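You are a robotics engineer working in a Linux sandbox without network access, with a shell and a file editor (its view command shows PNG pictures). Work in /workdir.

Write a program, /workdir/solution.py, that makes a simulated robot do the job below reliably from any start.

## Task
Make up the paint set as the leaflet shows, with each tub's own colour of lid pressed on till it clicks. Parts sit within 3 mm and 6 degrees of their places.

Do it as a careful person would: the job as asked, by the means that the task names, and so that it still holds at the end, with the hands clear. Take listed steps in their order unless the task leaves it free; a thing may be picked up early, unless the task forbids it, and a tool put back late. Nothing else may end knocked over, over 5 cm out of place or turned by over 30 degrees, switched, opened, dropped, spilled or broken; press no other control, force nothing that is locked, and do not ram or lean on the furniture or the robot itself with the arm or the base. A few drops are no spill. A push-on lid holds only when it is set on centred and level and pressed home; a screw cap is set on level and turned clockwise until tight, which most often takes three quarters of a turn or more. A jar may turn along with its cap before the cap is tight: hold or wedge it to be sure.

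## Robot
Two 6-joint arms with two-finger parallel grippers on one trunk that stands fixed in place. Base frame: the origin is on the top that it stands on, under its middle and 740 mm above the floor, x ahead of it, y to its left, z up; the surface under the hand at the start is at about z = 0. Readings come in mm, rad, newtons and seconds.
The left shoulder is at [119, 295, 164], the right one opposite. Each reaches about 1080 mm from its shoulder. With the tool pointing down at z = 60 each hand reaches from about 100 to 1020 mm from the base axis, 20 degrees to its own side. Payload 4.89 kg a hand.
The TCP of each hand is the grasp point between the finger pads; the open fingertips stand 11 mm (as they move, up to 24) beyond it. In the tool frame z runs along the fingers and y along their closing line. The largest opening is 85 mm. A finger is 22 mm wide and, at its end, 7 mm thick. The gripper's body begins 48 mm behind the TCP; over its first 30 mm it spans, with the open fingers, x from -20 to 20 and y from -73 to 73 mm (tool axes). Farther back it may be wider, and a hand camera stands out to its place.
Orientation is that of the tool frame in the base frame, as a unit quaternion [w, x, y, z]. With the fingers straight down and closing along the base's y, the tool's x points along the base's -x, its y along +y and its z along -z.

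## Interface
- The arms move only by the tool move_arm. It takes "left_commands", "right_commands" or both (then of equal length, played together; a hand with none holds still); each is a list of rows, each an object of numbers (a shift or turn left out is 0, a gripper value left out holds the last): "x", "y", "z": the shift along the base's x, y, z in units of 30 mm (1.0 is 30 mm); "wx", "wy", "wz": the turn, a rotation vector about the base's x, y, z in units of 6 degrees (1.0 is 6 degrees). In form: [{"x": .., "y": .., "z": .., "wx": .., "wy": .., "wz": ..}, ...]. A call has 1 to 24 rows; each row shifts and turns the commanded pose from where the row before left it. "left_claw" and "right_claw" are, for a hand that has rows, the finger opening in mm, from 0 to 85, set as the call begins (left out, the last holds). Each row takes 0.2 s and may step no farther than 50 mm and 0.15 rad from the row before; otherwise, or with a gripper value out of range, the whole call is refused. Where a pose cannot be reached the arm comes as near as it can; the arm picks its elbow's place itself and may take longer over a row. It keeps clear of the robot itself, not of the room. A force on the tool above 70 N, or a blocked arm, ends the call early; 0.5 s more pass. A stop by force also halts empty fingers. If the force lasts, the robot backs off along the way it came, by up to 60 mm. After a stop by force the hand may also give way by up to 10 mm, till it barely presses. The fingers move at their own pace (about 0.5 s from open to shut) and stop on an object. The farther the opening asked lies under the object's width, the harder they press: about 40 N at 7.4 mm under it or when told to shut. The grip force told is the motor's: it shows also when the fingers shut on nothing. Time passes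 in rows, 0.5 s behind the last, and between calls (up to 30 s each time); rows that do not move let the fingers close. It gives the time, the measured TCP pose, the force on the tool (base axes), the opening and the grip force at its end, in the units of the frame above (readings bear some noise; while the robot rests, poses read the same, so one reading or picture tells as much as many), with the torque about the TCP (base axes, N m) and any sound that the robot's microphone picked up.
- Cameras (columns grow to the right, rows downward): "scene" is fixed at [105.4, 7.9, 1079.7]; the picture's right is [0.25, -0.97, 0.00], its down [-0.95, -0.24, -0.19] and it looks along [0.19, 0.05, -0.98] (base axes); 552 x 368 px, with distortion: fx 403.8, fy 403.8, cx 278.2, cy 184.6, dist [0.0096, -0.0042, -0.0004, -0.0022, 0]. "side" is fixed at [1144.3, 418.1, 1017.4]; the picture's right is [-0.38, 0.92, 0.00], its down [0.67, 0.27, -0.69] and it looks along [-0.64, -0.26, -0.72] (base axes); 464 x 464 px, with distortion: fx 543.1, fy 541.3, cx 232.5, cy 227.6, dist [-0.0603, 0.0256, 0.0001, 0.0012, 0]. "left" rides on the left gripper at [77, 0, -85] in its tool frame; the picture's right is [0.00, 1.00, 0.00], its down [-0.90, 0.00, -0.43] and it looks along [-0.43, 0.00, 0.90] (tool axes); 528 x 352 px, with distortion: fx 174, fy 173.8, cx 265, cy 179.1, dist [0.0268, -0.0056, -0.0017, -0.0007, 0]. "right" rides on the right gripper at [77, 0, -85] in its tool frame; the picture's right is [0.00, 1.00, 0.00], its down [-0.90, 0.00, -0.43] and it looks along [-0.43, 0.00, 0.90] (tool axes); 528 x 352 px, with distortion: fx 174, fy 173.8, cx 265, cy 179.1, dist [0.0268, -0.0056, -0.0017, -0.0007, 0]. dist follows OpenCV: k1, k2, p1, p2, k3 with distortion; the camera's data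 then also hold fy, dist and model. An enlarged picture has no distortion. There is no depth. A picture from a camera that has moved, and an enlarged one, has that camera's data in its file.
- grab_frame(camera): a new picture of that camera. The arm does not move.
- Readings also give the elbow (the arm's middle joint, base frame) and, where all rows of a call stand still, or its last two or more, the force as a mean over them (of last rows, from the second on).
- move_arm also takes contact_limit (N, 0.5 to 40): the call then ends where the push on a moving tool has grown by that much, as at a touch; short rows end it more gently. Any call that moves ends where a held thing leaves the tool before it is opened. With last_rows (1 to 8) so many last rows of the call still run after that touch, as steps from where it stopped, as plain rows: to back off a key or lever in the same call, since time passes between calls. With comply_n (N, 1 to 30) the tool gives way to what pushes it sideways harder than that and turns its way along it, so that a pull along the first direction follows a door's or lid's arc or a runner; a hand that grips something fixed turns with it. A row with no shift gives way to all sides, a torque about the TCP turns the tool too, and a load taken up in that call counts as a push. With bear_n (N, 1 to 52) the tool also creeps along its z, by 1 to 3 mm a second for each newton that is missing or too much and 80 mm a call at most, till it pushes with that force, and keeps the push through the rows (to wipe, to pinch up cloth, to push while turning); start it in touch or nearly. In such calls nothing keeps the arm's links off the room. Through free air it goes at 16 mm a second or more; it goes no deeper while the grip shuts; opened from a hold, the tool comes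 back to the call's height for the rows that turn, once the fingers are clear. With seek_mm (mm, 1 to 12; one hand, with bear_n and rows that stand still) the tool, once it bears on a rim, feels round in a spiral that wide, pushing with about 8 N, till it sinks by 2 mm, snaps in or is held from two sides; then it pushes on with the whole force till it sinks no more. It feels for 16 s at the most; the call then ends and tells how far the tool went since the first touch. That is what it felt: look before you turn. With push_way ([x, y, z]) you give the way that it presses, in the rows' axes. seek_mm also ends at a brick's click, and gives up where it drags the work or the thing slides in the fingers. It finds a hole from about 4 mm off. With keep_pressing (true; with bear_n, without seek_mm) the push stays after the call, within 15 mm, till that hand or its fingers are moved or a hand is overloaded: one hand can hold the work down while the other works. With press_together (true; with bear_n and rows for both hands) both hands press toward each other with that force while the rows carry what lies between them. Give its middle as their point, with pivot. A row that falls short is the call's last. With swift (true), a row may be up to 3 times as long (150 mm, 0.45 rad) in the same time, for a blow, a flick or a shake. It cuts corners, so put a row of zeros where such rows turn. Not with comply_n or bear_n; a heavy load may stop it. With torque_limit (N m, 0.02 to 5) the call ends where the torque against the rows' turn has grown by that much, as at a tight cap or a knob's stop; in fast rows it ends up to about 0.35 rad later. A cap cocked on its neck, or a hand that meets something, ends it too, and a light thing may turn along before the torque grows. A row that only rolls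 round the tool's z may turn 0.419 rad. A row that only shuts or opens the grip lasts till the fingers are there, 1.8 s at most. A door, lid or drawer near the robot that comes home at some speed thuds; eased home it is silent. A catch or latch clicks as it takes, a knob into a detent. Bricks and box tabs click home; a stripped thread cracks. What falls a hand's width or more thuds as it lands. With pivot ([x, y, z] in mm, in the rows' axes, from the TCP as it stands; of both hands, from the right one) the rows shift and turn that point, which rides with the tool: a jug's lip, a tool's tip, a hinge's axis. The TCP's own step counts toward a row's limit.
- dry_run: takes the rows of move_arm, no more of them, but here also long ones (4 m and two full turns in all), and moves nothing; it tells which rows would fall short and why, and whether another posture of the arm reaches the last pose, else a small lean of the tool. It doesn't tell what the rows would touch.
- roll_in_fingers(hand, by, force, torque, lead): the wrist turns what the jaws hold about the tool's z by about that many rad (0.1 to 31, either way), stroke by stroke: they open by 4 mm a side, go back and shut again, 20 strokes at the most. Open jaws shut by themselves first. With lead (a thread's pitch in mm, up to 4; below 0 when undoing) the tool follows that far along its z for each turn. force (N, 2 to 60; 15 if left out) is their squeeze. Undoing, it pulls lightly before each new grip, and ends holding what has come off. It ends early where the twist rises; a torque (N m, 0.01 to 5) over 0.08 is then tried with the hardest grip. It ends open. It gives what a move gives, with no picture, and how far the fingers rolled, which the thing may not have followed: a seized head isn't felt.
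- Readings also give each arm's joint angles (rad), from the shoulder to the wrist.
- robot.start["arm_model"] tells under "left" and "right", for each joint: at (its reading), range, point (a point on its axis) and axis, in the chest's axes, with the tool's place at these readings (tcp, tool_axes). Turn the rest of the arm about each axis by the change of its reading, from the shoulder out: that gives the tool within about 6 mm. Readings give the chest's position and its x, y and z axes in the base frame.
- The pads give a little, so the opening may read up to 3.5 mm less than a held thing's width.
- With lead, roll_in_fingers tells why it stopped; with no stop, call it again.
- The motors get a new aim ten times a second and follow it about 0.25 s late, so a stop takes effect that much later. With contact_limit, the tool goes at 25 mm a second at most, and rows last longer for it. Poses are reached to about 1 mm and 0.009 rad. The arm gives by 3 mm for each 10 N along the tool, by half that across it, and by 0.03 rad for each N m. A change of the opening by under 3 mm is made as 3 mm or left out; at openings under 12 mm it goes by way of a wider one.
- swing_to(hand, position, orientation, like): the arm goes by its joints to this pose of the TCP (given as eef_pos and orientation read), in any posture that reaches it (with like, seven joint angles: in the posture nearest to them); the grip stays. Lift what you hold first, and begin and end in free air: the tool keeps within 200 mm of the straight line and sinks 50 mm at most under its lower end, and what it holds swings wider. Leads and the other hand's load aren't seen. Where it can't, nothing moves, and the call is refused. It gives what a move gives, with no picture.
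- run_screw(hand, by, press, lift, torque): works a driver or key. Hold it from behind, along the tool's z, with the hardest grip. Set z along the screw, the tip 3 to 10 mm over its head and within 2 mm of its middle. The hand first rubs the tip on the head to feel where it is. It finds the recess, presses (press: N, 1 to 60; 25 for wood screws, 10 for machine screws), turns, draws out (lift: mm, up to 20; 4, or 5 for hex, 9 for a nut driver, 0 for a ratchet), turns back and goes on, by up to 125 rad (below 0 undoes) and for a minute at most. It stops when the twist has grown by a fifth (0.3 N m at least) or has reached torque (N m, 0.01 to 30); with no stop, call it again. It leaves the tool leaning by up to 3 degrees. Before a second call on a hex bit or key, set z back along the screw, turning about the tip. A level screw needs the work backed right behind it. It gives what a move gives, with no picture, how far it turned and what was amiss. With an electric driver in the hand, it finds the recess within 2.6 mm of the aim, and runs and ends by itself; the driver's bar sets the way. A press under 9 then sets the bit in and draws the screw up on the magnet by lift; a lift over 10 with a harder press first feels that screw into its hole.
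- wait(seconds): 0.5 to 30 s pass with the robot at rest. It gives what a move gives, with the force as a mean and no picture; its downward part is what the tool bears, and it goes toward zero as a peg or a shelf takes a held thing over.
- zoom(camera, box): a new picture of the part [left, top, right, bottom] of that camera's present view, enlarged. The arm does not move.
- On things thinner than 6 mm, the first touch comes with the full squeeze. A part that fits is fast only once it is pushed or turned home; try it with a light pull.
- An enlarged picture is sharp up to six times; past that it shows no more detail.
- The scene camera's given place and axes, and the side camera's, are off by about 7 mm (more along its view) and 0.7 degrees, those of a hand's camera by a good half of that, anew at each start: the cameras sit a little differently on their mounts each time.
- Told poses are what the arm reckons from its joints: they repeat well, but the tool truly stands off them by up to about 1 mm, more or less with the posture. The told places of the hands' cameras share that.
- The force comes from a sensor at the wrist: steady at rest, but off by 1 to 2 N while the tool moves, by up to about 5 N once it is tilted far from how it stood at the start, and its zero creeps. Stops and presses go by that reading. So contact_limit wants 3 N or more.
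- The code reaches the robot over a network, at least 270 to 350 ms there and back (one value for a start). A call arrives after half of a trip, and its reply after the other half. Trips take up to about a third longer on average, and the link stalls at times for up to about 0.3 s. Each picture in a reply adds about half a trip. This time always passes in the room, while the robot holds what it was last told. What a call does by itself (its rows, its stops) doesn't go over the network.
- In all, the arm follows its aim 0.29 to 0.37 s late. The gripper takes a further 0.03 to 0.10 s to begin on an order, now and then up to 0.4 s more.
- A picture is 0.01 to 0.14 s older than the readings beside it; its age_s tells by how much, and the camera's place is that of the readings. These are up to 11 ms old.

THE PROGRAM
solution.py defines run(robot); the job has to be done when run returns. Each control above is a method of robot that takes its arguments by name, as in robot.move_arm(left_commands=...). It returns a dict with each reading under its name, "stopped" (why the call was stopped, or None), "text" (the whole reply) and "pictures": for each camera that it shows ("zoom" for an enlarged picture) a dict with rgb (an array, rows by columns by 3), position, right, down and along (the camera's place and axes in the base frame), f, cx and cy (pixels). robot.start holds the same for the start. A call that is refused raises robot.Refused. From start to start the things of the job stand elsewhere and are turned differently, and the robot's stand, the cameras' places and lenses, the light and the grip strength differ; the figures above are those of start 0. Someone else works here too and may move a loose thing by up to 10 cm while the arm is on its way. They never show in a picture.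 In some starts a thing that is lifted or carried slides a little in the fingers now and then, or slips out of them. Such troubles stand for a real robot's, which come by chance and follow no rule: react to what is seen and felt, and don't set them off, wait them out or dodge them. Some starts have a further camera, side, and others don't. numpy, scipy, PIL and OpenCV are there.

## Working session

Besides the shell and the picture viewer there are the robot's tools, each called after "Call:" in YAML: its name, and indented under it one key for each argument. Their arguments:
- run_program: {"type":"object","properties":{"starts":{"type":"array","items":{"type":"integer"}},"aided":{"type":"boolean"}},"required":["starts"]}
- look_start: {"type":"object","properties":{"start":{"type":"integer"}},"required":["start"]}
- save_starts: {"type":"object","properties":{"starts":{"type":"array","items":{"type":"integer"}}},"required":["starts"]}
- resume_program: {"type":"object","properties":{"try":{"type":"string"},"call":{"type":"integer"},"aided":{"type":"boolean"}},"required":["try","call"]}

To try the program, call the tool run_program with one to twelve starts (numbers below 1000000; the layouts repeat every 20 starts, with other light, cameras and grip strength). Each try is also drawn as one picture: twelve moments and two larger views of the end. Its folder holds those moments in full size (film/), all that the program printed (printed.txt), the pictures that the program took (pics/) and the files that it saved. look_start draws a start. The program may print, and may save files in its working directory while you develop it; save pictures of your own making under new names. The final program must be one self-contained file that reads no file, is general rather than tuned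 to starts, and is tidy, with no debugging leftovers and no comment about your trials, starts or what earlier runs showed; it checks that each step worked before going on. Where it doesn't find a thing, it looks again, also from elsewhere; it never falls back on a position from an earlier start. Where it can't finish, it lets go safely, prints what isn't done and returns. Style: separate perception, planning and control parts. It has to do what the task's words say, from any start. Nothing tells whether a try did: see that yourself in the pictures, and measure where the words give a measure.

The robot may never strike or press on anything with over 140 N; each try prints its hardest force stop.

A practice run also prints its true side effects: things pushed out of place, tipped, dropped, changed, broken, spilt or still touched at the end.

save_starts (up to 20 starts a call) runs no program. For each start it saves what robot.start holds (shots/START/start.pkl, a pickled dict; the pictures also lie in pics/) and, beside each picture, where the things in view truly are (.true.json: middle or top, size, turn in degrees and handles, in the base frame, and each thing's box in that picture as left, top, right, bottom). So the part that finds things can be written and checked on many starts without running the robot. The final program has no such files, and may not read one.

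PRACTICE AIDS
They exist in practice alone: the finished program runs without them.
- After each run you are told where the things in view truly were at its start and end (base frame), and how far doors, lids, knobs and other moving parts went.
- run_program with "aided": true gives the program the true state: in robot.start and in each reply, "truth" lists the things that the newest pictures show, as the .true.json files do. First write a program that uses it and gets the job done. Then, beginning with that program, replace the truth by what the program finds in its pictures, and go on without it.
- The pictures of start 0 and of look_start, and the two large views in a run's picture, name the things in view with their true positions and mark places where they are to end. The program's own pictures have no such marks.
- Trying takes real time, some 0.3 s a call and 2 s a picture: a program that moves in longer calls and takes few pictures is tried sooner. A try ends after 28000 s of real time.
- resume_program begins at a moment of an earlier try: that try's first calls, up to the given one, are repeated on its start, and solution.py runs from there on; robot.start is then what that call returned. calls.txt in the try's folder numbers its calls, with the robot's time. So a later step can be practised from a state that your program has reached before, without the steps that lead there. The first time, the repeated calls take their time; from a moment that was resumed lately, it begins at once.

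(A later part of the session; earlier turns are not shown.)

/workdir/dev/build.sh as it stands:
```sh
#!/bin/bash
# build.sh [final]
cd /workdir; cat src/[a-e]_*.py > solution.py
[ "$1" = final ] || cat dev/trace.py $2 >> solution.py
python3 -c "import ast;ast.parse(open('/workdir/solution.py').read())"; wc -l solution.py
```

```bash
cd /workdir && cat src/c_planning.py src/d_control.py
```

```text
# ======================================================================================================================
# Planning
# ======================================================================================================================

CARRY_HEIGHT = 56       # of a carried part's lowest point: over the closed tubs
TRAVEL_HEIGHT = 200     # of the empty hand's TCP: over the brush
APPROACH = 55           # the straight run in to a grasp
RETREAT = 70            # and that away from a part that is let go
OVERLAP = 3.5           # how far the fingertips reach past the place where a part is gripped
TIP_CLEARANCE = 2.3     # of the shut fingertips, over the table
AMPLE_ROOM = 6
STEEPEST_PITCH = 58 * DEG
YAWS = np.arange(24) * 15 * DEG

# A part that is taken goes to its seat; or onto the table, turned up as far as can be; or just out into the open.
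TO_SEAT, TO_TURN_UP, TO_THE_OPEN = range(3)


class Transfer(NamedTuple):
    arm: Arm
    grasp: Pose
    short: float        # how far the fingertips at the grasp stay short of the full overlap
    width: float
    opening: float
    target: int

    @property
    def ready(self):
        return self.grasp.shifted(-APPROACH * self.grasp.axis)

    @property
    def deeper(self):
        """How far the fingers may go on beyond the grasp unless they touch; below 0 where the table is too near."""
        lowest = min(box.within(self.grasp).surface(100)[:, 2].min() for box in finger_boxes(self.width))
        return min(self.short, (TIP_CLEARANCE - lowest) / self.grasp.axis[2])


def steps_between(start, goal, step):
    return max(int(np.ceil(max(norm(goal.p - start.p) / step, norm(rotation_vector(goal.R @ start.R.T)) / 0.13))), 1)


def straight(start, goal, step=40):
    """Poses on the straight way from start (left out) to goal."""
    count, turn = steps_between(start, goal, step), rotation_vector(goal.R @ start.R.T)
    return [Pose(start.p + t * (goal.p - start.p), rotation(t * turn) @ start.R)
            for t in np.arange(1, count + 1) / count]


def curved(start, goal, foot, bow, winding, step):
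    """Poses from start (left out) to goal, bowed to the side, or round the arm's foot if bow is None.

    The tool turns the short way round, and by as many full turns more as winding says.
    """
    leans = [swing(-Z, pose.axis) for pose in (start, goal)]
    yaws = [bearing(-(rotation(-lean) @ pose.R)[:, 0]) for lean, pose in zip(leans, (start, goal))]
    turn = wrap(yaws[1] - yaws[0]) + 2 * np.pi * winding

    def places(t):
        line = start.p + t[:, None] * (goal.p - start.p)
        if bow is not None:
            return line + bow * np.sin(np.pi * t)[:, None] * unit(np.cross(Z, goal.p - start.p))
        radius, angle = (np.interp(t, (0, 1), [f((pose.p - foot)[:2]) for pose in (start, goal)])
                         for f in (norm, bearing))
        return foot + radius[:, None] * heading(angle) + line * Z

    speed = 20 * norm(np.diff(places(np.linspace(0, 1, 21)), axis=0)).max()
    count = int(max(speed / step, (abs(turn) + norm(leans[1] - leans[0])) / 0.135)) + 1
    ts = np.arange(1, count + 1) / count
    return [Pose(p, rotation(leans[0] + t * (leans[1] - leans[0])) @ tool_axes(yaws[0] + t * turn))
            for t, p in zip(ts, places(ts))]


def upright_pitch(hold):
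    """The tool's pitch at which a part that lies in the tool frame at hold stands upright."""
    return np.arctan2(hold.axis[0], -hold.axis[2])


def held_by_ends(hold):
    return abs(hold.axis[1]) > 0.7


def squared(shape, hold):
    """The hold once the pads have centred the part between them and squared it to their faces."""
    if held_by_ends(hold):
        axes, grip = rotation(-np.sign(hold.axis[1]) * 90 * DEG * X), shape.middle
    else:
        axes, grip = rotation(-upright_pitch(hold) * Y) @ DOWN, shape.grip
    return Pose(hold(grip) * [1, 0, 1] - axes @ grip, axes)


def seatable(shape, hold, slack=0.0):
    """Whether the tool leans little enough, when it holds the part upright, to put it in its seat."""
    return not held_by_ends(hold) and abs(upright_pitch(hold)) < (56 if shape is BRUSH else 27) * DEG + slack


def grasps(part, by_ends, fine):
    """Ways to take the part across its axis or by its ends.

    For each turn of the tool, a list of (cost, tool pose, how far the fingertips stay short of the full overlap).
    """
    shape, axis = part.shape, part.pose.axis
    if by_ends:
        centre, tip, closings = part.pose(shape.middle), fingertip(shape.height), [axis, -axis]
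    else:
        level = Y if part.pose.lean < 0.03 else unit(np.cross(Z, axis))
        centre, tip = part.pose(shape.grip), fingertip(shape.width)
        closings = [rotation(spin * DEG * axis) @ level for spin in range(0, 360, 5 if fine else 15)]
    shorts = (0, 3) + (9, 15) * by_ends + (6.5,) * (fine and shape is not BRUSH)
    lowers = (0, 18, 36) if shape is BRUSH else (0,)
    for closing, pitch in product(closings, np.array([0, 12, -12, 24, -24, 35, -35, 45, 54]) * DEG):
        slope, down = abs(closing[2]), unit(closing[2] * closing - Z)
        axes = np.column_stack([np.cross(closing, down), closing, down]) @ rotation(pitch * Y)
        if slope < 0.72 and angle_between(axes[:, 2], -Z) < STEEPEST_PITCH:
            yield [(5 * abs(pitch) + 8 * slope + 0.25 * abs(aside) + 0.4 * short + 0.2 * lower,
                    Pose(centre - lower * axis - axes @ [aside, 0, tip - OVERLAP + short], axes), short)
                   for aside, short, lower in product((0, 6, -6), shorts, lowers)]


def roomiest(options):
    """From (room, choice) pairs in order of preference: the first with ample room, else the best that fits at all."""
    best, most = None, 0
    for tried, (room, choice) in enumerate(options):
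        if room >= AMPLE_ROOM:
            return choice
        if room > most:
            best, most = choice, room
        if best is not None and tried > 150:
            break
    return best


class Planner:
    """Chooses poses and ways for one arm at a time, while the other is parked."""

    def __init__(self, world, arms):
        self.world, self.arms = world, arms
        self.parked = {arm: arm.solid(arm.parked()) for arm in arms}
        self.refused, self.rests = [], []

    def obstacles(self, arm, without=None):
        return self.world.obstacles(without) + [solid for other, solid in self.parked.items() if other is not arm]

    def refuse(self, arm, tool):
        """Note a pose that did not work out."""
        self.refused.append((arm, tool))

    def forget(self):
        self.refused, self.rests = [], []

    def was_refused(self, arm, tool):
        return any(a is arm and norm(pose.p - tool.p) < 20 and np.trace(pose.R.T @ tool.R) > 2.85
                   for a, pose in self.refused)

    @staticmethod
    def room(arm, tools, gap, obstacles, load=None, snug=False):
        """The least spare room of arm, hand and load at these poses; below 0 where they touch or fall short."""
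        skin = hand_skin(round(gap), snug)
        if load is not None:
            skin = Balls(np.concatenate([skin.centres, load]), np.concatenate([skin.radii, np.full(len(load), 3.0)]))
        hands = [Balls(tool(skin.centres), skin.radii) for tool in tools]
        room = Balls.joined(hands).clearance(obstacles, floor=0.5)
        if room < -2:
            return room
        postures = [arm.posture(tool) for tool in tools]
        if None in postures or (abs(np.diff([roll for _, _, roll in postures])) > 2).any():
            return -np.inf
        own = min(hand.clearance([Balls.along(*inner, *outer[:2])]) for hand, (inner, outer, _) in zip(hands, postures))
        links = Balls.joined(Balls.along(*inner[1:], *outer).grown(10) for inner, outer, _ in postures)
        return min(room, own, links.clearance(obstacles, floor=0)) if own > 0 else -np.inf

    def routes(self, arm, start, goal, gap, height, **carrying):
        """Free ways from start to goal: the direct ones, then those through the middle of the arm's range."""
        yield from islice(self.direct_routes(arm, start, goal, gap, height, **carrying), 3)
        for pan, high in product((0, 45, -45), (280, 200)):
            middle = arm.easy_pose(arm.sign * pan * DEG, 420, high)
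            first = next(self.direct_routes(arm, start, middle, gap, min(height, high), **carrying), None)
            if first:
                yield from (first + second for second in
                            islice(self.direct_routes(arm, middle, goal, gap, min(height, high), **carrying), 1))

    def direct_routes(self, arm, start, goal, gap, height, step=40, load=None):
        """Free ways from start to goal, the roomy ones first: straight up to the height or more, across, and down."""
        obstacles, tight = self.obstacles(arm), []
        excused = 0 if arm.posture(start) else 2        # steps in which an arm at its limits gets away from them
        for lift in (0, 40, 90, 150, 230) + (-40, -80, -120) * (load is None):
            a, b = (pose.shifted(max(height + lift - pose.p[2], 0) * Z) for pose in (start, goal))
            rise, fall = (straight(p, q, step) if norm(p.p - q.p) > 0.1 else [] for p, q in ((start, a), (b, goal)))
            arrival = self.room(arm, [b] + fall, gap, obstacles)
            if arrival < 0 or None in map(arm.posture, rise) and not excused:
                continue
            for bow, winding in product((0, None, 50, -50, 100, -100, 160, -160), (0, 1, -1)):
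                across = curved(a, b, arm.foot, bow, winding, step)
                room = self.room(arm, across[excused:-1] or across[-1:], gap, obstacles, load)
                if room > min(4, 0.8 * arrival) * (len(across) > 2):
                    yield rise + across + fall
                elif room > -2:
                    tight.append((room, rise + across + fall))
        yield from (path for _, path in sorted(tight, key=by_score, reverse=True))

    def transfer(self, part, tools, active):
        """How to move the part on: straight to its seat if that can be done. Tools holds each arm's present pose."""
        shape, onward = part.shape, {}
        obstacles = {arm: sorted(self.obstacles(arm, without=part), key=lambda o: o.distance(part.pose.p[None])[0])
                     for arm in self.arms}

        @lru_cache
        def options(by_ends, snug):
            found = []
            for variants, arm in product(grasps(part, by_ends, snug), self.arms):
                first = variants[0][1]
                if arm.posture(first) and not self.was_refused(arm, first):
                    effort = self.effort(arm, tools[arm], first) + 1.5 * (arm is not active)
                    found += [(cost + effort, arm, grasp, short) for cost, grasp, short in variants]
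            return sorted(found, key=by_score)

        def rooms(by_ends, target, spare):
            width, snug = shape.height if by_ends else shape.width, spare < 5
            for _, arm, grasp, short in options(by_ends, snug):
                plan, hold = Transfer(arm, grasp, short, width, width + spare, target), grasp.inverse() @ part.pose
                key = (arm, target, *np.round(hold.p), *np.round(hold.axis, 1))
                if not onward.get(key, True) or target == TO_SEAT and not seatable(shape, hold):
                    continue
                if min(box.distance(hold(shape.surface)).min() for box in [PALM] + HOUSINGS) < 3:
                    continue
                room = self.room(arm, [grasp], width, obstacles[arm], snug=snug)
                if room > 0:
                    way = [grasp] + straight(grasp, plan.ready, 28) + [grasp.shifted(CARRY_HEIGHT * Z)]
                    room = min(room, self.room(arm, way, plan.opening, obstacles[arm], snug=snug))
                if room > 0 and key not in onward:
                    onward[key] = (self.seating(arm, part, hold, grasp) if target == TO_SEAT else
                                   self.resting(arm, part, hold, grasp, target)) is not None
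                yield room if onward.get(key) else -1, plan

        ways = [(False, TO_SEAT), (False, TO_TURN_UP)]
        ways += [(True, TO_THE_OPEN), (False, TO_THE_OPEN)] * (shape is not BRUSH)
        for way, spare in chain(product(ways, (16, 7)), product(ways, [3])):
            if plan := roomiest(rooms(*way, spare)):
                return plan
        return None

    @staticmethod
    def effort(arm, tool, goal):
        """A cost for turning the wrist from the tool's pose to the goal, and for coming near the arm's limits."""
        roll, now = arm.posture(goal)[2], (arm.posture(tool) or (0, 0, 0))[2]
        stretch = max(abs(norm((goal.p - arm.foot)[:2]) - 570) - 240, 0)
        return 0.5 * abs(roll - now) + 0.6 * max(abs(roll) - 2, 0) + 0.04 * stretch

    def overhead(self, plan):
        """The pose straight over the plan's ready pose, at travel height or as near to it as the arm gets."""
        poses = (plan.ready.shifted(rise * Z) for rise in np.arange(TRAVEL_HEIGHT - plan.ready.p[2], 0, -25))
        obstacles = self.obstacles(plan.arm)
        return next((pose for pose in poses if self.room(plan.arm, [pose], plan.opening, obstacles) > 0), plan.ready)

    def by_effort(self, arm, tool, goals):
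        goals = [goal for goal in goals if arm.posture(goal) and not self.was_refused(arm, goal)]
        return sorted(goals, key=lambda goal: self.effort(arm, tool, goal))

    def seating(self, arm, part, hold, tool):
        """The tool's pose that puts the held part in its seat."""
        seat = self.world.holder(part.seat.p)
        obstacles = [o for o in self.obstacles(arm, without=part)
                     if not (isinstance(o, Body) and norm((o.pose.p - seat)[:2]) < 5)]
        axes = [tool_axes(yaw, upright_pitch(hold)) for yaw in YAWS]
        goals = self.by_effort(arm, tool, [Pose(seat - R @ hold.p, R) for R in axes])
        return roomiest((self.room(arm, [goal, goal.shifted((CARRY_HEIGHT - seat[2]) * Z),
                                         goal.shifted(-RETREAT * goal.axis)], part.shape.width + 12, obstacles), goal)
                        for goal in goals)

    def free_places(self, part, near):
        """Clear places on the table that both arms reach: the handiest first, those used before last."""
        places = np.array(list(product(np.arange(150, 500, 30.0), np.arange(-300, 301, 30.0), [10.0])))
        clear = np.min([o.distance(places) for o in self.world.obstacles(without=part)], axis=0)
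        good = (clear > 45) & np.all([abs(norm((places - arm.foot)[:, :2]) - 550) < 210 for arm in self.arms], axis=0)
        cost = norm(places - near) - 4 * np.minimum(clear, 70 + 2 * part.shape.size)
        cost += sum(1000 * (norm(places - rest) < 80) for rest in self.rests)
        chosen = []
        for place in places[good][np.argsort(cost[good])]:
            if all(norm(place - other) > 80 for other in chosen):
                chosen.append(place)
        return chosen[:4]

    def resting(self, arm, part, hold, tool, target):
        """The tool's pose that sets the held part on the table: upright if that can be, else on its side."""
        upright = upright_pitch(hold)
        pitches = [upright - np.sign(upright) * left * DEG for left in (0, 9, 18) if part.shape is not BRUSH]
        if (tool @ hold).lean > 115 * DEG or part.shape is BRUSH or target == TO_THE_OPEN:
            pitches += [wrap(upright + turn * DEG) for turn in (90, -90, 97, -97)]
        if target == TO_THE_OPEN:
            pitches = [0] if held_by_ends(hold) else pitches + [wrap(upright + np.pi)]
        obstacles = self.obstacles(arm, without=part)
        for pitch in (p for p in pitches if abs(p) < STEEPEST_PITCH):
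            for place in self.free_places(part, tool.p):
                goals = []
                for axes in (tool_axes(yaw, pitch) for yaw in YAWS):
                    held = Pose(np.zeros(3), axes) @ hold
                    rest = (place - held(part.shape.middle)) * [1, 1, 0] - part.shape.lowest(held) * Z
                    goals.append(Pose(rest, axes))
                goal = roomiest((min(self.room(arm, [goal, goal.shifted(-RETREAT * goal.axis),
                                                     goal.shifted(CARRY_HEIGHT * Z)], part.shape.width + 12, obstacles),
                                     min(o.distance((goal @ hold)(part.shape.surface)).min() for o in obstacles) - 10),
                                 goal) for goal in self.by_effort(arm, tool, goals))
                if goal:
                    return goal
        return None

    def pressing(self, arm, part, tool, gap):
        """The tool's pose with the shut fingertips on the seated lid."""
        top = self.world.holder(part.seat(part.shape.height * Z))
        goals = self.by_effort(arm, tool, [Pose(top + fingertip(gap) * Z, tool_axes(yaw)) for yaw in YAWS])
        obstacles = self.obstacles(arm, without=part)
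        return roomiest((self.room(arm, [goal, goal.shifted(APPROACH * Z)], gap, obstacles), goal) for goal in goals)

    def lookouts(self, arm, tool, point, height, slant, count):
        """Up to count poses, turned far apart, whose camera sees the point at about this slant from the vertical."""
        obstacles = self.obstacles(arm)
        shifts = [np.zeros(3)] + [r * heading(a) for r in (50, 100, 150) for a in YAWS[::3]]

        def lookout(yaw):
            axes = tool_axes(yaw)
            for lift, shift in product((0, 60), shifts):
                drop = height + lift - CAMERA.p[2] - point[2]
                goal = Pose((point + shift) * [1, 1, 0] + (height + lift) * Z
                            + axes[:, 0] * (drop * np.tan(slant) - CAMERA.p[0]), axes)
                seen = (goal @ CAMERA).local(point)
                in_view = abs(seen[0]) < 0.7 * seen[2] and -0.65 * seen[2] < seen[1] < 0.1 * seen[2]
                if in_view and self.room(arm, [goal], WIDE_OPEN, obstacles) > AMPLE_ROOM:
                    return goal
            return None

        goals = self.by_effort(arm, tool, [goal for goal in map(lookout, YAWS[::2]) if goal])
        chosen = goals[:1]
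        while len(chosen) < min(count, len(goals)):
            chosen.append(min(goals, key=lambda goal: max(goal.R[:, 0] @ other.R[:, 0] for other in chosen)))
        chosen.sort(key=lambda goal: arm.posture(goal)[2])
        return min(chosen, chosen[::-1], key=lambda order: sum(self.effort(arm, tool, goal) for goal in order[:1]))


# ======================================================================================================================
# Control
# ======================================================================================================================

class Trouble(Exception):
    """A step did not work out."""


class Blocked(Trouble):
    """A hand has no free way to a pose."""


class Stuck(Trouble):
    """A part cannot be found or cannot be taken."""


class Link:
    """Calls the robot, and keeps its latest readings and the clicks that it has heard."""

    def __init__(self, robot):
        self.robot, self.readings, self.clicks = robot, robot.start, 0

    def call(self, name, **arguments):
        try:
            reply = getattr(self.robot, name)(**arguments)
        except self.robot.Refused as refusal:
            raise Trouble(f'{name} was refused: {refusal}') from refusal
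        if 'left_eef_pos' in reply:
            self.readings = reply
        self.clicks += sum(line.startswith('heard') and ('snap' in line or 'click' in line)
                           for line in reply['text'].splitlines())
        return reply

    def picture(self, camera, box=None):
        if box is None:
            return self.call('grab_frame', camera=camera)['pictures'][camera]
        return self.call('zoom', camera=camera, box=[int(round(edge)) for edge in box])['pictures']['zoom']


def told_pose(picture):
    left, _, right = np.linalg.svd(np.column_stack([picture['right'], picture['down'], picture['along']]))
    return Pose(picture['position'], left @ right)


def zoom_box(full, pixel, factor):
    """The box in the full view that enlarges it by factor, as nearly round the pixel as the view's borders allow."""
    half = full.size / 2 / factor
    middle = np.clip(pixel, half, full.size - half)
    return [*(middle - half), *(middle + half)]


class Hand:
    """Drives one arm and its gripper, and takes pictures with its camera."""

    def __init__(self, link, arm):
        self.link, self.arm, self.side = link, arm, arm.side
        self.aim, self.claw = self.measured, WIDE_OPEN
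        self.camera, self.calibrated = CAMERA, False
        self.full = View(link.robot.start['pictures'][self.side], CAMERA, [])
        self.part = self.hold = None

    def reading(self, name):
        return self.link.readings[f'{self.side}_{name}']

    @property
    def measured(self):
        w, x, y, z = self.reading('orientation')
        return Pose(self.reading('eef_pos'), Rotation.from_quat([x, y, z, w]).as_matrix())

    @property
    def gap(self):
        return self.reading('finger_gap')

    @property
    def gripping(self):
        return self.gap > self.claw + 2.2

    @property
    def load(self):
        return self.part.at(self.measured @ self.hold)

    def check_grip(self):
        if self.part and not self.gripping:
            raise Trouble(f'the {self.part.name} slipped out of the fingers')

    def is_at(self, pose, distance, turn=4 * DEG):
        return norm(self.aim.p - pose.p) < distance and norm(rotation_vector(pose.R @ self.aim.R.T)) < turn

    def rows(self, path):
        """The rows that lead the commanded pose along the path."""
        steps = [np.concatenate([(b.p - a.p) / 30, rotation_vector(b.R @ a.R.T) / (6 * DEG)])
                 for a, b in zip([self.aim] + path, path)]
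        return [dict(zip(('x', 'y', 'z', 'wx', 'wy', 'wz'), map(float, step))) for step in steps]

    def reaches(self, path):
        """Whether the robot finds the whole path within reach."""
        samples = path[::-(len(path) // 24 + 1)][::-1]
        return 'fall short' not in self.link.call('dry_run', **{f'{self.side}_commands': self.rows(samples)})['text']

    def follow(self, path, claw=None, **limits):
        """Move along the path. Gives whether the robot stopped on the way."""
        self.claw = self.claw if claw is None else claw
        for first in range(0, len(path), 24):
            piece = path[first:first + 24]
            reply = self.link.call('move_arm', **{f'{self.side}_commands': self.rows(piece),
                                                  f'{self.side}_claw': float(self.claw)}, **limits)
            miss, turn = self.measured.p - piece[-1].p, rotation_vector(self.measured.R @ piece[-1].R.T)
            if reply['stopped'] or norm(miss) > 8 or norm(turn) > 0.06:
                self.aim = self.measured
                return True
            # A reading scatters more than the commanded pose drifts, so it corrects the aim only in part.
            self.aim = piece[-1] if limits else Pose(piece[-1].p + 0.25 * miss, rotation(0.25 * turn) @ piece[-1].R)
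        return False

    def travel(self, path, claw=None):
        """Move along a path that has to be free."""
        stopped = self.follow(path, claw)
        self.check_grip()
        if stopped:
            raise Trouble(f'the {self.side} arm was stopped: {self.link.readings["stopped"] or "it fell short"}')

    def shift(self, by, step=30):
        self.travel(straight(self.aim, self.aim.shifted(by), step))

    def feel(self, goal, force, step=4):
        """Move slowly to the goal, or till the push has grown by force. Gives whether it touched."""
        return self.follow(straight(self.aim, goal, step), contact_limit=force)

    def seek(self, force, width):
        """Bear down, and feel round in a spiral of this width till the held part sinks into its seat."""
        self.link.call('move_arm', **{f'{self.side}_commands': self.rows([self.aim] * 3)},
                       bear_n=force, seek_mm=width, push_way=[0, 0, -1])
        self.aim = self.measured

    def set_claw(self, claw):
        """Set the opening. Gives whether a force stopped the fingers."""
        return self.follow([self.aim] * 4, claw)

    def look(self, point=None, factor=1):
        """A view through the hand's camera, enlarged round the point if one is given."""
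        box = None
        if point is not None:
            box = zoom_box(self.full, self.full.project(point, self.aim @ self.camera), factor)
        picture = self.link.picture(self.side, box)
        tool = Pose(self.measured.p, told_pose(picture).R @ CAMERA.R.T)
        screens = [box.grown(1.5).within(tool) for box in finger_boxes(self.gap) + [PALM]]
        return View(picture, tool @ self.camera, screens + [self.arm.links(tool)]), tool
```

```bash
cd /workdir && dev/build.sh dev tmp/b_drop.py && cat dev/tr2.sh dev/tr.sh && ls runs | tail -3
```

```text
2068 solution.py
#!/bin/bash
# only the episodes with trouble
/workdir/dev/tr.sh $1 | grep -v "measure: .*lean0 yaw0\|take: .* seat open[0-9]* hold \[[^]]*\] pitch -\?[0-9]\.\|calibrate:\|survey:\|set_down: done\|^\[[0-9]*\] lim None\|slipped out" | sed 's/ z\[[^]]*\]//; s/ hint \[[^]]*\]//; s/ yaw-\?[0-9]*//; s/## Trouble: the/!!/; s/\.[0-9]\([],]\)/\1/g'
#!/bin/bash
grep -v "lim 5 .*gap [0-9.]* $\|hover:\|is_seated: .* True\|SEEK\|lim 4\|lim 16\|lim 9\|measure_hold" $1/trace.txt | sed 's/F \[[^]]*\]//; s/\.0\([],]\)/\1/g; s/right hand would fall short: //; s/left hand would fall short: //; s/^ *//; s/^\(\[[0-9]*\]\) t[0-9.]*/\1/' | cut -c1-150 | awk '{k=$0; sub(/^\[[0-9]*\]/,"",k); if(k!=p) print; p=k}'
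026_start140
026_start141
027_start133
```

Call:
run_program:
  starts: [133,41,45,62]
  aided: true

```text
start 133: the program ran to its end; ended at 1937 s after 953 calls; force stops 0; side effects: none; picture: runs/028_start133/film.png
truly, at the start (base frame, mm): paint holder middle [209.0, -5.0, 19.0], turned -82.0 degrees; red paint tub middle [361.0, 10.0, 15.0], turned 1.0 degrees; orange paint tub middle [68.0, 293.0, 15.0], turned 68.0 degrees; yellow paint tub middle [42.0, 194.0, 15.0], turned 15.0 degrees; green paint tub middle [269.0, 176.0, 15.0], turned -25.0 degrees; blue paint tub middle [40.0, 94.0, 15.0], turned 33.0 degrees; purple paint tub middle [201.0, 166.0, 15.0], turned -15.0 degrees; chubby brush middle [339.0, -64.0, 83.0], turned -93.0 degrees; red tub lid middle [51.0, -76.0, 6.0], turned 103.0 degrees; orange tub lid middle [262.0, -195.0, 6.0], turned 149.0 degrees; yellow tub lid middle [187.0, -223.0, 6.0], turned 159.0 degrees; green tub lid middle [325.0, -197.0, 6.0], turned 25.0 degrees; blue tub lid middle [196.0, -352.0, 6.0], turned -87.0 degrees; purple tub lid middle [436.0, -156.0, 6.0], turned -123.0 degrees; leaflet middle [510.0, 116.0, 133.0], turned -88.0 degrees; brush block middle [339.0, -64.0, 18.0], turned -93.0 degrees
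truly, at the end (base frame, mm): paint holder middle [209.0, -5.0, 19.0], turned -82.0 degrees; red paint tub middle [228.0, 80.0, 23.0], turned 16.0 degrees; orange paint tub middle [236.0, 22.0, 23.0], turned 38.0 degrees; yellow paint tub middle [243.0, -35.0, 23.0], turned -15.0 degrees; green paint tub middle [169.0, 72.0, 23.0], turned -20.0 degrees; blue paint tub middle [176.0, 15.0, 23.0], turned -43.0 degrees; purple paint tub middle [183.0, -43.0, 23.0], turned -28.0 degrees; chubby brush middle [250.0, -91.0, 83.0], turned 94.0 degrees; red tub lid middle [228.0, 80.0, 37.0], turned 154.0 degrees; orange tub lid middle [236.0, 22.0, 37.0], turned 146.0 degrees; yellow tub lid middle [243.0, -35.0, 37.0], turned 175.0 degrees; green tub lid middle [169.0, 72.0, 37.0], turned 70.0 degrees; blue tub lid middle [176.0, 15.0, 37.0], turned 159.0 degrees; purple tub lid middle [183.0, -43.0, 37.0], turned 93.0 degrees
The paint set is made up.

start 41: the program ran to its end; ended at 4876 s after 2433 calls; force stops 0; side effects: none; picture: runs/028_start41/film.png
truly, at the start (base frame, mm): paint holder middle [188.0, 152.0, 19.0], turned 150.0 degrees; red paint tub middle [444.0, 269.0, 15.0], turned 7.0 degrees; orange paint tub middle [181.0, 385.0, 15.0], turned 114.0 degrees; yellow paint tub middle [395.0, 345.0, 15.0], turned 78.0 degrees; green paint tub middle [205.0, 309.0, 15.0], turned -95.0 degrees; blue paint tub middle [383.0, 130.0, 15.0], turned -116.0 degrees; purple paint tub middle [465.0, 163.0, 15.0], turned 65.0 degrees; chubby brush middle [400.0, 4.0, 83.0], turned -110.0 degrees; red tub lid middle [119.0, -40.0, 6.0], turned 165.0 degrees; orange tub lid middle [506.0, -110.0, 6.0], turned -179.0 degrees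; yellow tub lid middle [291.0, -60.0, 6.0], turned -67.0 degrees; green tub lid middle [535.0, -2.0, 6.0], turned 143.0 degrees; blue tub lid middle [441.0, -198.0, 6.0], turned -83.0 degrees; purple tub lid middle [253.0, -173.0, 6.0], turned 42.0 degrees; leaflet middle [634.0, 255.0, 133.0], turned -93.0 degrees; brush block middle [400.0, 4.0, 18.0], turned -110.0 degrees
truly, at the end (base frame, mm): paint holder middle [181.0, 160.0, 19.0], turned 148.0 degrees; red paint tub middle [427.0, -232.0, 16.0], turned -42.0 degrees; orange paint tub middle [186.0, 122.0, 23.0], turned 83.0 degrees; yellow paint tub middle [137.0, 153.0, 23.0], turned 19.0 degrees; green paint tub middle [429.0, 172.0, 16.0], turned -126.0 degrees; blue paint tub middle [218.0, 173.0, 23.0], turned -105.0 degrees; purple paint tub middle [169.0, 204.0, 23.0], turned 30.0 degrees; chubby brush middle [90.0, 183.0, 83.0], turned 132.0 degrees; red tub lid middle [416.0, -242.0, 17.0], turned 134.0 degrees; orange tub lid middle [186.0, 122.0, 37.0], turned -170.0 degrees; yellow tub lid middle [137.0, 153.0, 37.0], turned 101.0 degrees; green tub lid middle [439.0, 163.0, 17.0], turned -106.0 degrees; blue tub lid middle [218.0, 173.0, 37.0], turned 116.0 degrees; purple tub lid middle [169.0, 204.0, 37.0], turned 26.0 degrees
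Not done: red tub, orange lid, red lid, green lid.

start 45: the program ran to its end; ended at 1657 s after 873 calls; force stops 0; side effects: ps lid red on the floor; picture: runs/028_start45/film.png
truly, at the start (base frame, mm): paint holder middle [199.0, 65.0, 19.0], turned 21.0 degrees; red paint tub middle [422.0, 65.0, 15.0], turned 145.0 degrees; orange paint tub middle [251.0, 339.0, 15.0], turned -40.0 degrees; yellow paint tub middle [503.0, 137.0, 15.0], turned -2.0 degrees; green paint tub middle [416.0, -74.0, 15.0], turned 114.0 degrees; blue paint tub middle [442.0, 233.0, 15.0], turned 82.0 degrees; purple paint tub middle [498.0, 63.0, 15.0], turned -98.0 degrees; chubby brush middle [499.0, -79.0, 83.0], turned -84.0 degrees; red tub lid middle [546.0, -250.0, 6.0], turned 163.0 degrees; orange tub lid middle [459.0, -209.0, 6.0], turned 132.0 degrees; yellow tub lid middle [142.0, -96.0, 6.0], turned -114.0 degrees; green tub lid middle [406.0, -313.0, 6.0], turned -18.0 degrees; blue tub lid middle [218.0, -144.0, 6.0], turned 71.0 degrees; purple tub lid middle [316.0, -242.0, 6.0], turned 17.0 degrees; leaflet middle [672.0, 169.0, 133.0], turned -89.0 degrees; brush block middle [499.0, -79.0, 18.0], turned -84.0 degrees
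truly, at the end (base frame, mm): paint holder middle [199.0, 65.0, 19.0], turned 21.0 degrees; red paint tub middle [112.0, 65.0, 23.0], turned -166.0 degrees; orange paint tub middle [166.0, 85.0, 23.0], turned -10.0 degrees; yellow paint tub middle [221.0, 106.0, 23.0], turned -152.0 degrees; green paint tub middle [134.0, 9.0, 23.0], turned 144.0 degrees; blue paint tub middle [188.0, 28.0, 23.0], turned 84.0 degrees; purple paint tub middle [242.0, 49.0, 23.0], turned -83.0 degrees; chubby brush middle [273.0, 125.0, 83.0], turned -84.0 degrees; red tub lid middle [3121.0, 1096.0, -723.0], turned -169.0 degrees; orange tub lid middle [166.0, 85.0, 37.0], turned -140.0 degrees; yellow tub lid middle [221.0, 106.0, 37.0], turned -112.0 degrees; green tub lid middle [134.0, 9.0, 37.0], turned -67.0 degrees; blue tub lid middle [188.0, 28.0, 37.0], turned 86.0 degrees; purple tub lid middle [242.0, 49.0, 37.0], turned 2.0 degrees
Not done: red lid.

start 62: the program ran to its end; ended at 2118 s after 1044 calls; force stops 0; side effects: ps lid yellow on the floor; picture: runs/028_start62/film.png
truly, at the start (base frame, mm): paint holder middle [360.0, 0.0, 19.0], turned -90.0 degrees; red paint tub middle [382.0, 240.0, 15.0], turned 35.0 degrees; orange paint tub middle [499.0, 40.0, 15.0], turned 41.0 degrees; yellow paint tub middle [498.0, 175.0, 15.0], turned -100.0 degrees; green paint tub middle [443.0, 345.0, 15.0], turned -140.0 degrees; blue paint tub middle [146.0, 17.0, 15.0], turned 146.0 degrees; purple paint tub middle [312.0, 273.0, 15.0], turned -97.0 degrees; chubby brush middle [486.0, -79.0, 83.0], turned -87.0 degrees; red tub lid middle [490.0, 114.0, 6.0], turned -67.0 degrees; orange tub lid middle [213.0, -185.0, 6.0],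 turned 104.0 degrees; yellow tub lid middle [225.0, 33.0, 6.0], turned 1.0 degrees; green tub lid middle [289.0, -210.0, 6.0], turned -118.0 degrees; blue tub lid middle [286.0, -276.0, 6.0], turned -159.0 degrees; purple tub lid middle [219.0, -57.0, 6.0], turned 156.0 degrees; leaflet middle [674.0, 92.0, 133.0], turned -87.0 degrees; brush block middle [486.0, -79.0, 18.0], turned -87.0 degrees
truly, at the end (base frame, mm): paint holder middle [360.0, 0.0, 19.0], turned -90.0 degrees; red paint tub middle [390.0, 81.0, 23.0], turned 18.0 degrees; orange paint tub middle [391.0, 24.0, 23.0], turned 40.0 degrees; yellow paint tub middle [390.0, -35.0, 23.0], turned 62.0 degrees; green paint tub middle [330.0, 82.0, 23.0], turned -87.0 degrees; blue paint tub middle [330.0, 24.0, 23.0], turned 131.0 degrees; purple paint tub middle [330.0, -35.0, 23.0], turned -70.0 degrees; chubby brush middle [390.0, -91.0, 83.0], turned -155.0 degrees; red tub lid middle [390.0, 81.0, 37.0], turned -85.0 degrees; orange tub lid middle [391.0, 24.0, 37.0], turned 133.0 degrees; yellow tub lid middle [-550.0, 392.0, -723.0], turned 138.0 degrees; green tub lid middle [330.0, 82.0, 37.0], turned -84.0 degrees; blue tub lid middle [330.0, 24.0, 37.0], turned -145.0 degrees; purple tub lid middle [330.0, -35.0, 37.0], turned 171.0 degrees
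Not done: yellow lid.
```

```bash
cd /workdir && dev/tr2.sh runs/028_start41 | head -150; cat runs/028_start41/printed.txt | head -50
```

```text
[18] prepare: shift [-3.6  4.2  0. ] missing [] strangers []
[78] take: orange tub right seat open47 hold [ 4.1  0.  36] pitch -12.2 gap 31.0
DROP purple tub over holder 35
[136] examine: purple tub -> [144, 91, 15] lean91 TRUE [136, 77, 16] tilt90
[142] measure: purple tub [143, 91, 15] lean91 sup0.87/69 TRUE [136, 77, 16] tilt90
[147] take: purple tub right OPEN open46.0 hold [-5.7 15.  20] pitch 180.0 gap 29.9
[164] examine: purple tub -> [159, 42, 16] lean91 TRUE [151, 28, 16] tilt90
[170] measure: purple tub [159, 41, 16] lean91 sup0.97/110 TRUE [151, 28, 16] tilt90
[175] take: purple tub right TURN open47 hold [-9.4  0.  25] pitch 67.3 gap 31.0
[193] examine: purple tub -> [212, -30, 0] lean0 TRUE [212, -31, 15] tilt0
!! fingers did not close on the blue tub.
[234] examine: blue tub -> [328, 61, 0] lean0 TRUE [328, 61, 15] tilt0
DROP green tub over holder 55
[280] examine: green tub -> [97, 216, 23] lean92 TRUE [112, 217, 24] tilt90
[283] measure: green tub [97, 216, 23] lean92 sup0.99/108 TRUE [112, 217, 24] tilt90
[288] take: green tub right TURN open47 hold [-21.4   0.   27] pitch 67.5 gap 31.0
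[306] examine: green tub -> [388, 240, 0] lean0 TRUE [388, 240, 15] tilt0
DROP yellow lid over holder -25
[353] examine: yellow lid -> [150, 71, 12] lean179 TRUE [150, 71, 6] tilt180
[359] measure: yellow lid [150, 71, 12] lean179 sup0.68/256 TRUE [150, 71, 6] tilt180
[364] take: yellow lid right TURN open50 hold [ 3.   0.  17] pitch 144.8 gap 33.8
[382] examine: yellow lid -> [242, -52, 17] lean90 TRUE [239, -58, 17] tilt90
[389] measure: yellow lid [242, -52, 17] lean90 sup1.00/70 TRUE [239, -58, 17] tilt90
[394] take: yellow lid right TURN open50 hold [-5.8  0.  21] pitch 65.9 gap 33.8
## Trouble: no place was found to set the yellow lid down.
[413] examine: yellow lid -> [365, -115, 17] lean90 TRUE [360, -120, 17] tilt90
[420] measure: yellow lid [364, -116, 17] lean90 sup1.00/70 TRUE [360, -120, 17] tilt90
[425] take: yellow lid right TURN open50 hold [-5.  -0.  22] pitch 66.0 gap 33.8
[444] examine: yellow lid -> [360, -242, 0] lean0 TRUE [360, -242, 6] tilt0
DROP orange lid over holder 15
[491] examine: orange lid -> [238, 127, 19] lean177 TRUE [238, 127, 14] tilt180
[497] measure: orange lid [238, 127, 19] lean177 sup0.98/46 TRUE [238, 127, 14] tilt180
[500] lim 5 [233, 130, 39]  gap 37.1 touch
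[503] take: orange lid right OPEN open37 hold [ 1.9 -0.  21] pitch -165.8 gap 33.8
[520] examine: orange lid -> [389, 241, 12] lean179 TRUE [389, 240, 6] tilt180
[523] measure: orange lid [389, 241, 12] lean179 sup1.00/154 TRUE [389, 240, 6] tilt180
[528] take: orange lid right TURN open50 hold [ 2.6 -0.  16] pitch 145.6 gap 33.8
[549] examine: orange lid -> [413, 151, 17] lean90 TRUE [418, 148, 17] tilt90
[555] measure: orange lid [412, 151, 17] lean90 sup0.98/60 TRUE [418, 148, 17] tilt90
[560] take: orange lid right TURN open50 hold [ 5.4  0.  24] pitch -54.9 gap 33.5
[578] examine: orange lid -> [363, 90, 0] lean0 TRUE [363, 90, 6] tilt0
[606] take: red lid right seat open50 hold [ 0.7 -0.  27] pitch -11.8 gap 33.8
DROP red lid over table 0
[624] examine: red lid -> [84, 19, 0] lean0 TRUE [84, 18, 6] tilt0
[632] take: red lid right seat open50 hold [-9.2 -0.  26] pitch 23.9 gap 33.8
DROP purple lid over table -45
[670] examine: purple lid -> [346, -181, 12] lean179 TRUE [346, -181, 6] tilt180
[673] measure: purple lid [346, -181, 12] lean179 sup0.93/145 TRUE [346, -181, 6] tilt180
[678] take: purple lid right TURN open50 hold [ 2.6  0.  16] pitch 145.9 gap 33.5
[697] examine: purple lid -> [326, -146, 17] lean90 TRUE [331, -150, 17] tilt90
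[703] measure: purple lid [326, -146, 17] lean90 sup0.98/62 TRUE [331, -150, 17] tilt90
[708] take: purple lid right TURN open50 hold [ 4.5  0.  23] pitch -54.8 gap 33.5
[727] examine: purple lid -> [272, -89, 0] lean0 TRUE [271, -90, 6] tilt0
DROP blue lid over holder 55
[774] examine: blue lid -> [230, 128, 20] lean178 TRUE [230, 128, 14] tilt180
[786] measure: blue lid [229, 127, 20] lean178 sup0.85/53 TRUE [230, 128, 14] tilt180
[789] lim 5 [232, 130, 36]  gap 37.1 touch
[792] take: blue lid left TURN open37 hold [ 3.3 -0.  17] pitch 153.6 gap 33.5
## Trouble: no place was found to set the blue lid down.
[812] examine: blue lid -> [210, -60, 12] lean178 TRUE [211, -60, 6] tilt179
[819] measure: blue lid [209, -58, 12] lean178 sup0.97/65 TRUE [211, -60, 6] tilt179
[824] take: blue lid left TURN open50 hold [-2.8 -0.  18] pitch 153.9 gap 33.8
## Trouble: no place was found to set the blue lid down.
[844] examine: blue lid -> [269, -122, 12] lean179 TRUE [272, -122, 6] tilt180
[847] measure: blue lid [269, -122, 12] lean179 sup0.84/154 TRUE [272, -122, 6] tilt180
[852] take: blue lid left TURN open50 hold [ 2.3 -0.  16] pitch 144.3 gap 33.5
[871] examine: blue lid -> [324, -182, 17] lean90 TRUE [331, -181, 17] tilt90
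[877] measure: blue lid [324, -181, 17] lean90 sup1.00/62 TRUE [331, -181, 17] tilt90
[882] take: blue lid left TURN open50 hold [ 4.7 -0.  22] pitch -54.9 gap 33.8
[900] examine: blue lid -> [419, -179, 0] lean0 TRUE [419, -180, 6] tilt0
[927] take: green lid left seat open50 hold [-1.1 -0.  27] pitch 12.2 gap 33.8
DROP green lid over holder 0
[946] examine: green lid -> [206, 187, 25] lean91 TRUE [202, 191, 25] tilt90
[958] measure: green lid [207, 187, 25] lean91 sup0.98/51 TRUE [202, 191, 25] tilt90
[963] take: green lid right OPEN open19.0 hold [ 7.1 -6.  21] pitch 180.0 gap 12.2
[980] examine: green lid -> [393, 233, 17] lean90 TRUE [389, 237, 17] tilt90
[986] measure: green lid [394, 233, 17] lean90 sup0.98/62 TRUE [389, 237, 17] tilt90
[991] take: green lid right TURN open50 hold [ 4.9  0.  23] pitch -54.6 gap 33.8
[1011] examine: green lid -> [420, 148, 0] lean0 TRUE [420, 148, 6] tilt0
DROP brush over table -14
[1056] examine: brush -> [429, -30, 42] lean91 TRUE [401, -21, 41] tilt90
[1062] measure: brush [429, -30, 42] lean91 sup0.09/7 TRUE [401, -21, 41] tilt90
[1067] take: brush right seat open29 hold [-70.5  -0.   69] pitch 55.5 gap 13.0
!! brush does not show as expected in the fingers.
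[1089] examine: brush -> [342, -220, 7] lean90 TRUE [393, -273, 7] tilt90
[1095] measure: brush [342, -220, 7] lean90 sup0.57/91 TRUE [393, -273, 7] tilt90
[1100] take: brush right seat open29 hold [-64.7  -0.   69] pitch 55.4 gap 13.0
!! holder was not found.
[1149] examine: brush -> [500, -135, 7] lean90 TRUE [481, -208, 7] tilt90
[1155] measure: brush [500, -136, 7] lean90 sup1.00/159 TRUE [481, -208, 7] tilt90
[1160] take: brush right seat open29 hold [65.   0.  70] pitch -55.2 gap 13.0
!! brush cannot be seated as it is held.
[1203] examine: brush -> [458, 173, 7] lean90 TRUE [419, 237, 7] tilt90
[1206] measure: brush [458, 173, 7] lean90 sup0.04/160 TRUE [419, 237, 7] tilt90
[1211] take: brush right seat open29 hold [-65.1  -0.   71] pitch 55.3 gap 12.2
[1233] is_seated: red lid False off [-0.8 -2.2 -1] lean 0.0 sup0.28/68 TRUE [225, 131, 25] tilt86
!! red lid no longer shows in its seat.
[1245] examine: red lid -> [246, 134, 19] lean42 TRUE [225, 131, 25] tilt86
!! red lid is not as it was seen.
[1262] examine: red lid -> None TRUE [225, 131, 25] tilt86
[1272] examine: red lid -> None TRUE [225, 131, 25] tilt86
[1296] examine: red lid -> [243, 127, 30] lean142 TRUE [225, 131, 25] tilt86
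!! red lid is not as it was seen.
[1317] examine: red lid -> [244, 130, 19] lean23 TRUE [225, 131, 25] tilt86
!! red lid is not as it was seen.
[1337] examine: red lid -> [245, 133, 19] lean34 TRUE [225, 131, 25] tilt86
[1343] measure: red lid [245, 133, 19] lean34 sup0.31/39 TRUE [225, 131, 25] tilt86
[1346] lim 5 [231, 121, 64]  gap 36.7 touch
!! fingers met something on their way round the red lid.
!! red lid is not as it was seen.
[1374] examine: red lid -> [247, 129, 19] lean44 TRUE [225, 130, 25] tilt86
[1380] measure: red lid [247, 129, 19] lean44 sup0.36/36 TRUE [225, 130, 25] tilt86
[1383] lim 5 [236, 133, 62]  gap 37.4 touch
!! fingers met something on their way round the red lid.
!! red lid is not as it was seen.
[1411] examine: red lid -> [241, 129, 29] lean150 TRUE [225, 130, 25] tilt86
[1430] measure: red lid [241, 129, 29] lean150 sup0.72/201 TRUE [225, 130, 25] tilt86
[1433] lim 5 [256, 128, 40]  gap 37.1 touch
[1436] take: red lid left TURN open37 hold [-4.4  0.  19. ] pitch 121.4 gap 32.4
!! red lid does not show as expected in the fingers.
[1478] examine: red lid -> [398, 227, 19] lean8 TRUE [396, 234, 12] tilt155
!! red lid is not as it was seen.
[1495] examine: red lid -> [399, 226, 18] lean17 TRUE [396, 234, 12] tilt155
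[1498] measure: red lid [399, 226, 18] lean17 sup0.60/50 TRUE [396, 234, 12] tilt155
[1503] take: red lid left seat open50 hold [-1.9 -0.  25] pitch 16.8 gap 31.0
!! red lid does not go into its seat.
[1578] is_seated: red tub False off [ 2.3 -2.4 -4] lean 0.0 sup0.31/207 TRUE [235, -68, 20] tilt180
!! red tub no longer shows in its seat.
[1578] is_seated: orange lid False off [ 1.6 -1.9 -3] lean 0.0 sup0.30/54 TRUE [182, 134, 35] tilt60
!! orange lid no longer shows in its seat.
[1578] is_seated: green lid False off [ 1.7  1.  -4] lean 0.0 sup0.28/53 TRUE [257, 155, 35] tilt60
!! green lid no longer shows in its seat.
[1590] examine: red tub -> [233, -66, 35] lean176 TRUE [235, -68, 20] tilt180
[1593] measure: red tub [233, -66, 35] lean176 sup0.82/73 TRUE [235, -68, 20] tilt180
[1598] take: red tub left TURN open47 hold [-7.3 -0.   5. ] pitch 154.9 gap 31.3
## Trouble: no place was found to set the red tub down.
[1617] examine: red tub -> [242, -60, 35] lean175 TRUE [242, -61, 21] tilt178
[1620] measure: red tub [243, -60, 35] lean175 sup0.89/73 TRUE [242, -61, 21] tilt178
[1625] take: red tub left TURN open47 hold [-7.3 -0.   4] pitch 154.8 gap 31.7
## Trouble: no place was found to set the red tub down.
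[1644] examine: red tub -> [299, -120, 35] lean177 TRUE [300, -122, 21] tilt178
[1647] measure: red tub [299, -121, 35] lean177 sup0.88/73 TRUE [300, -122, 21] tilt178
[1652] take: red tub left TURN open47 hold [-7.4 -0.   4] pitch 154.0 gap 31.3
## Trouble: no place was found to set the red tub down.
[1671] examine: red tub -> [361, -179, 35] lean175 TRUE [361, -181, 21] tilt178
[1677] measure: red tub [361, -180, 35] lean175 sup1.00/50 TRUE [361, -181, 21] tilt178
[1682] take: red tub left TURN open47 hold [10.   0.   6] pitch -140.2 gap 30.2
[1701] examine: red tub -> None TRUE [427, -232, 16] tilt87
!! red tub was not found.
[1746] examine: red tub -> [422, -236, 18] lean96 TRUE [427, -232, 16] tilt87
Not done: red tub, orange lid, red lid, green lid.
```

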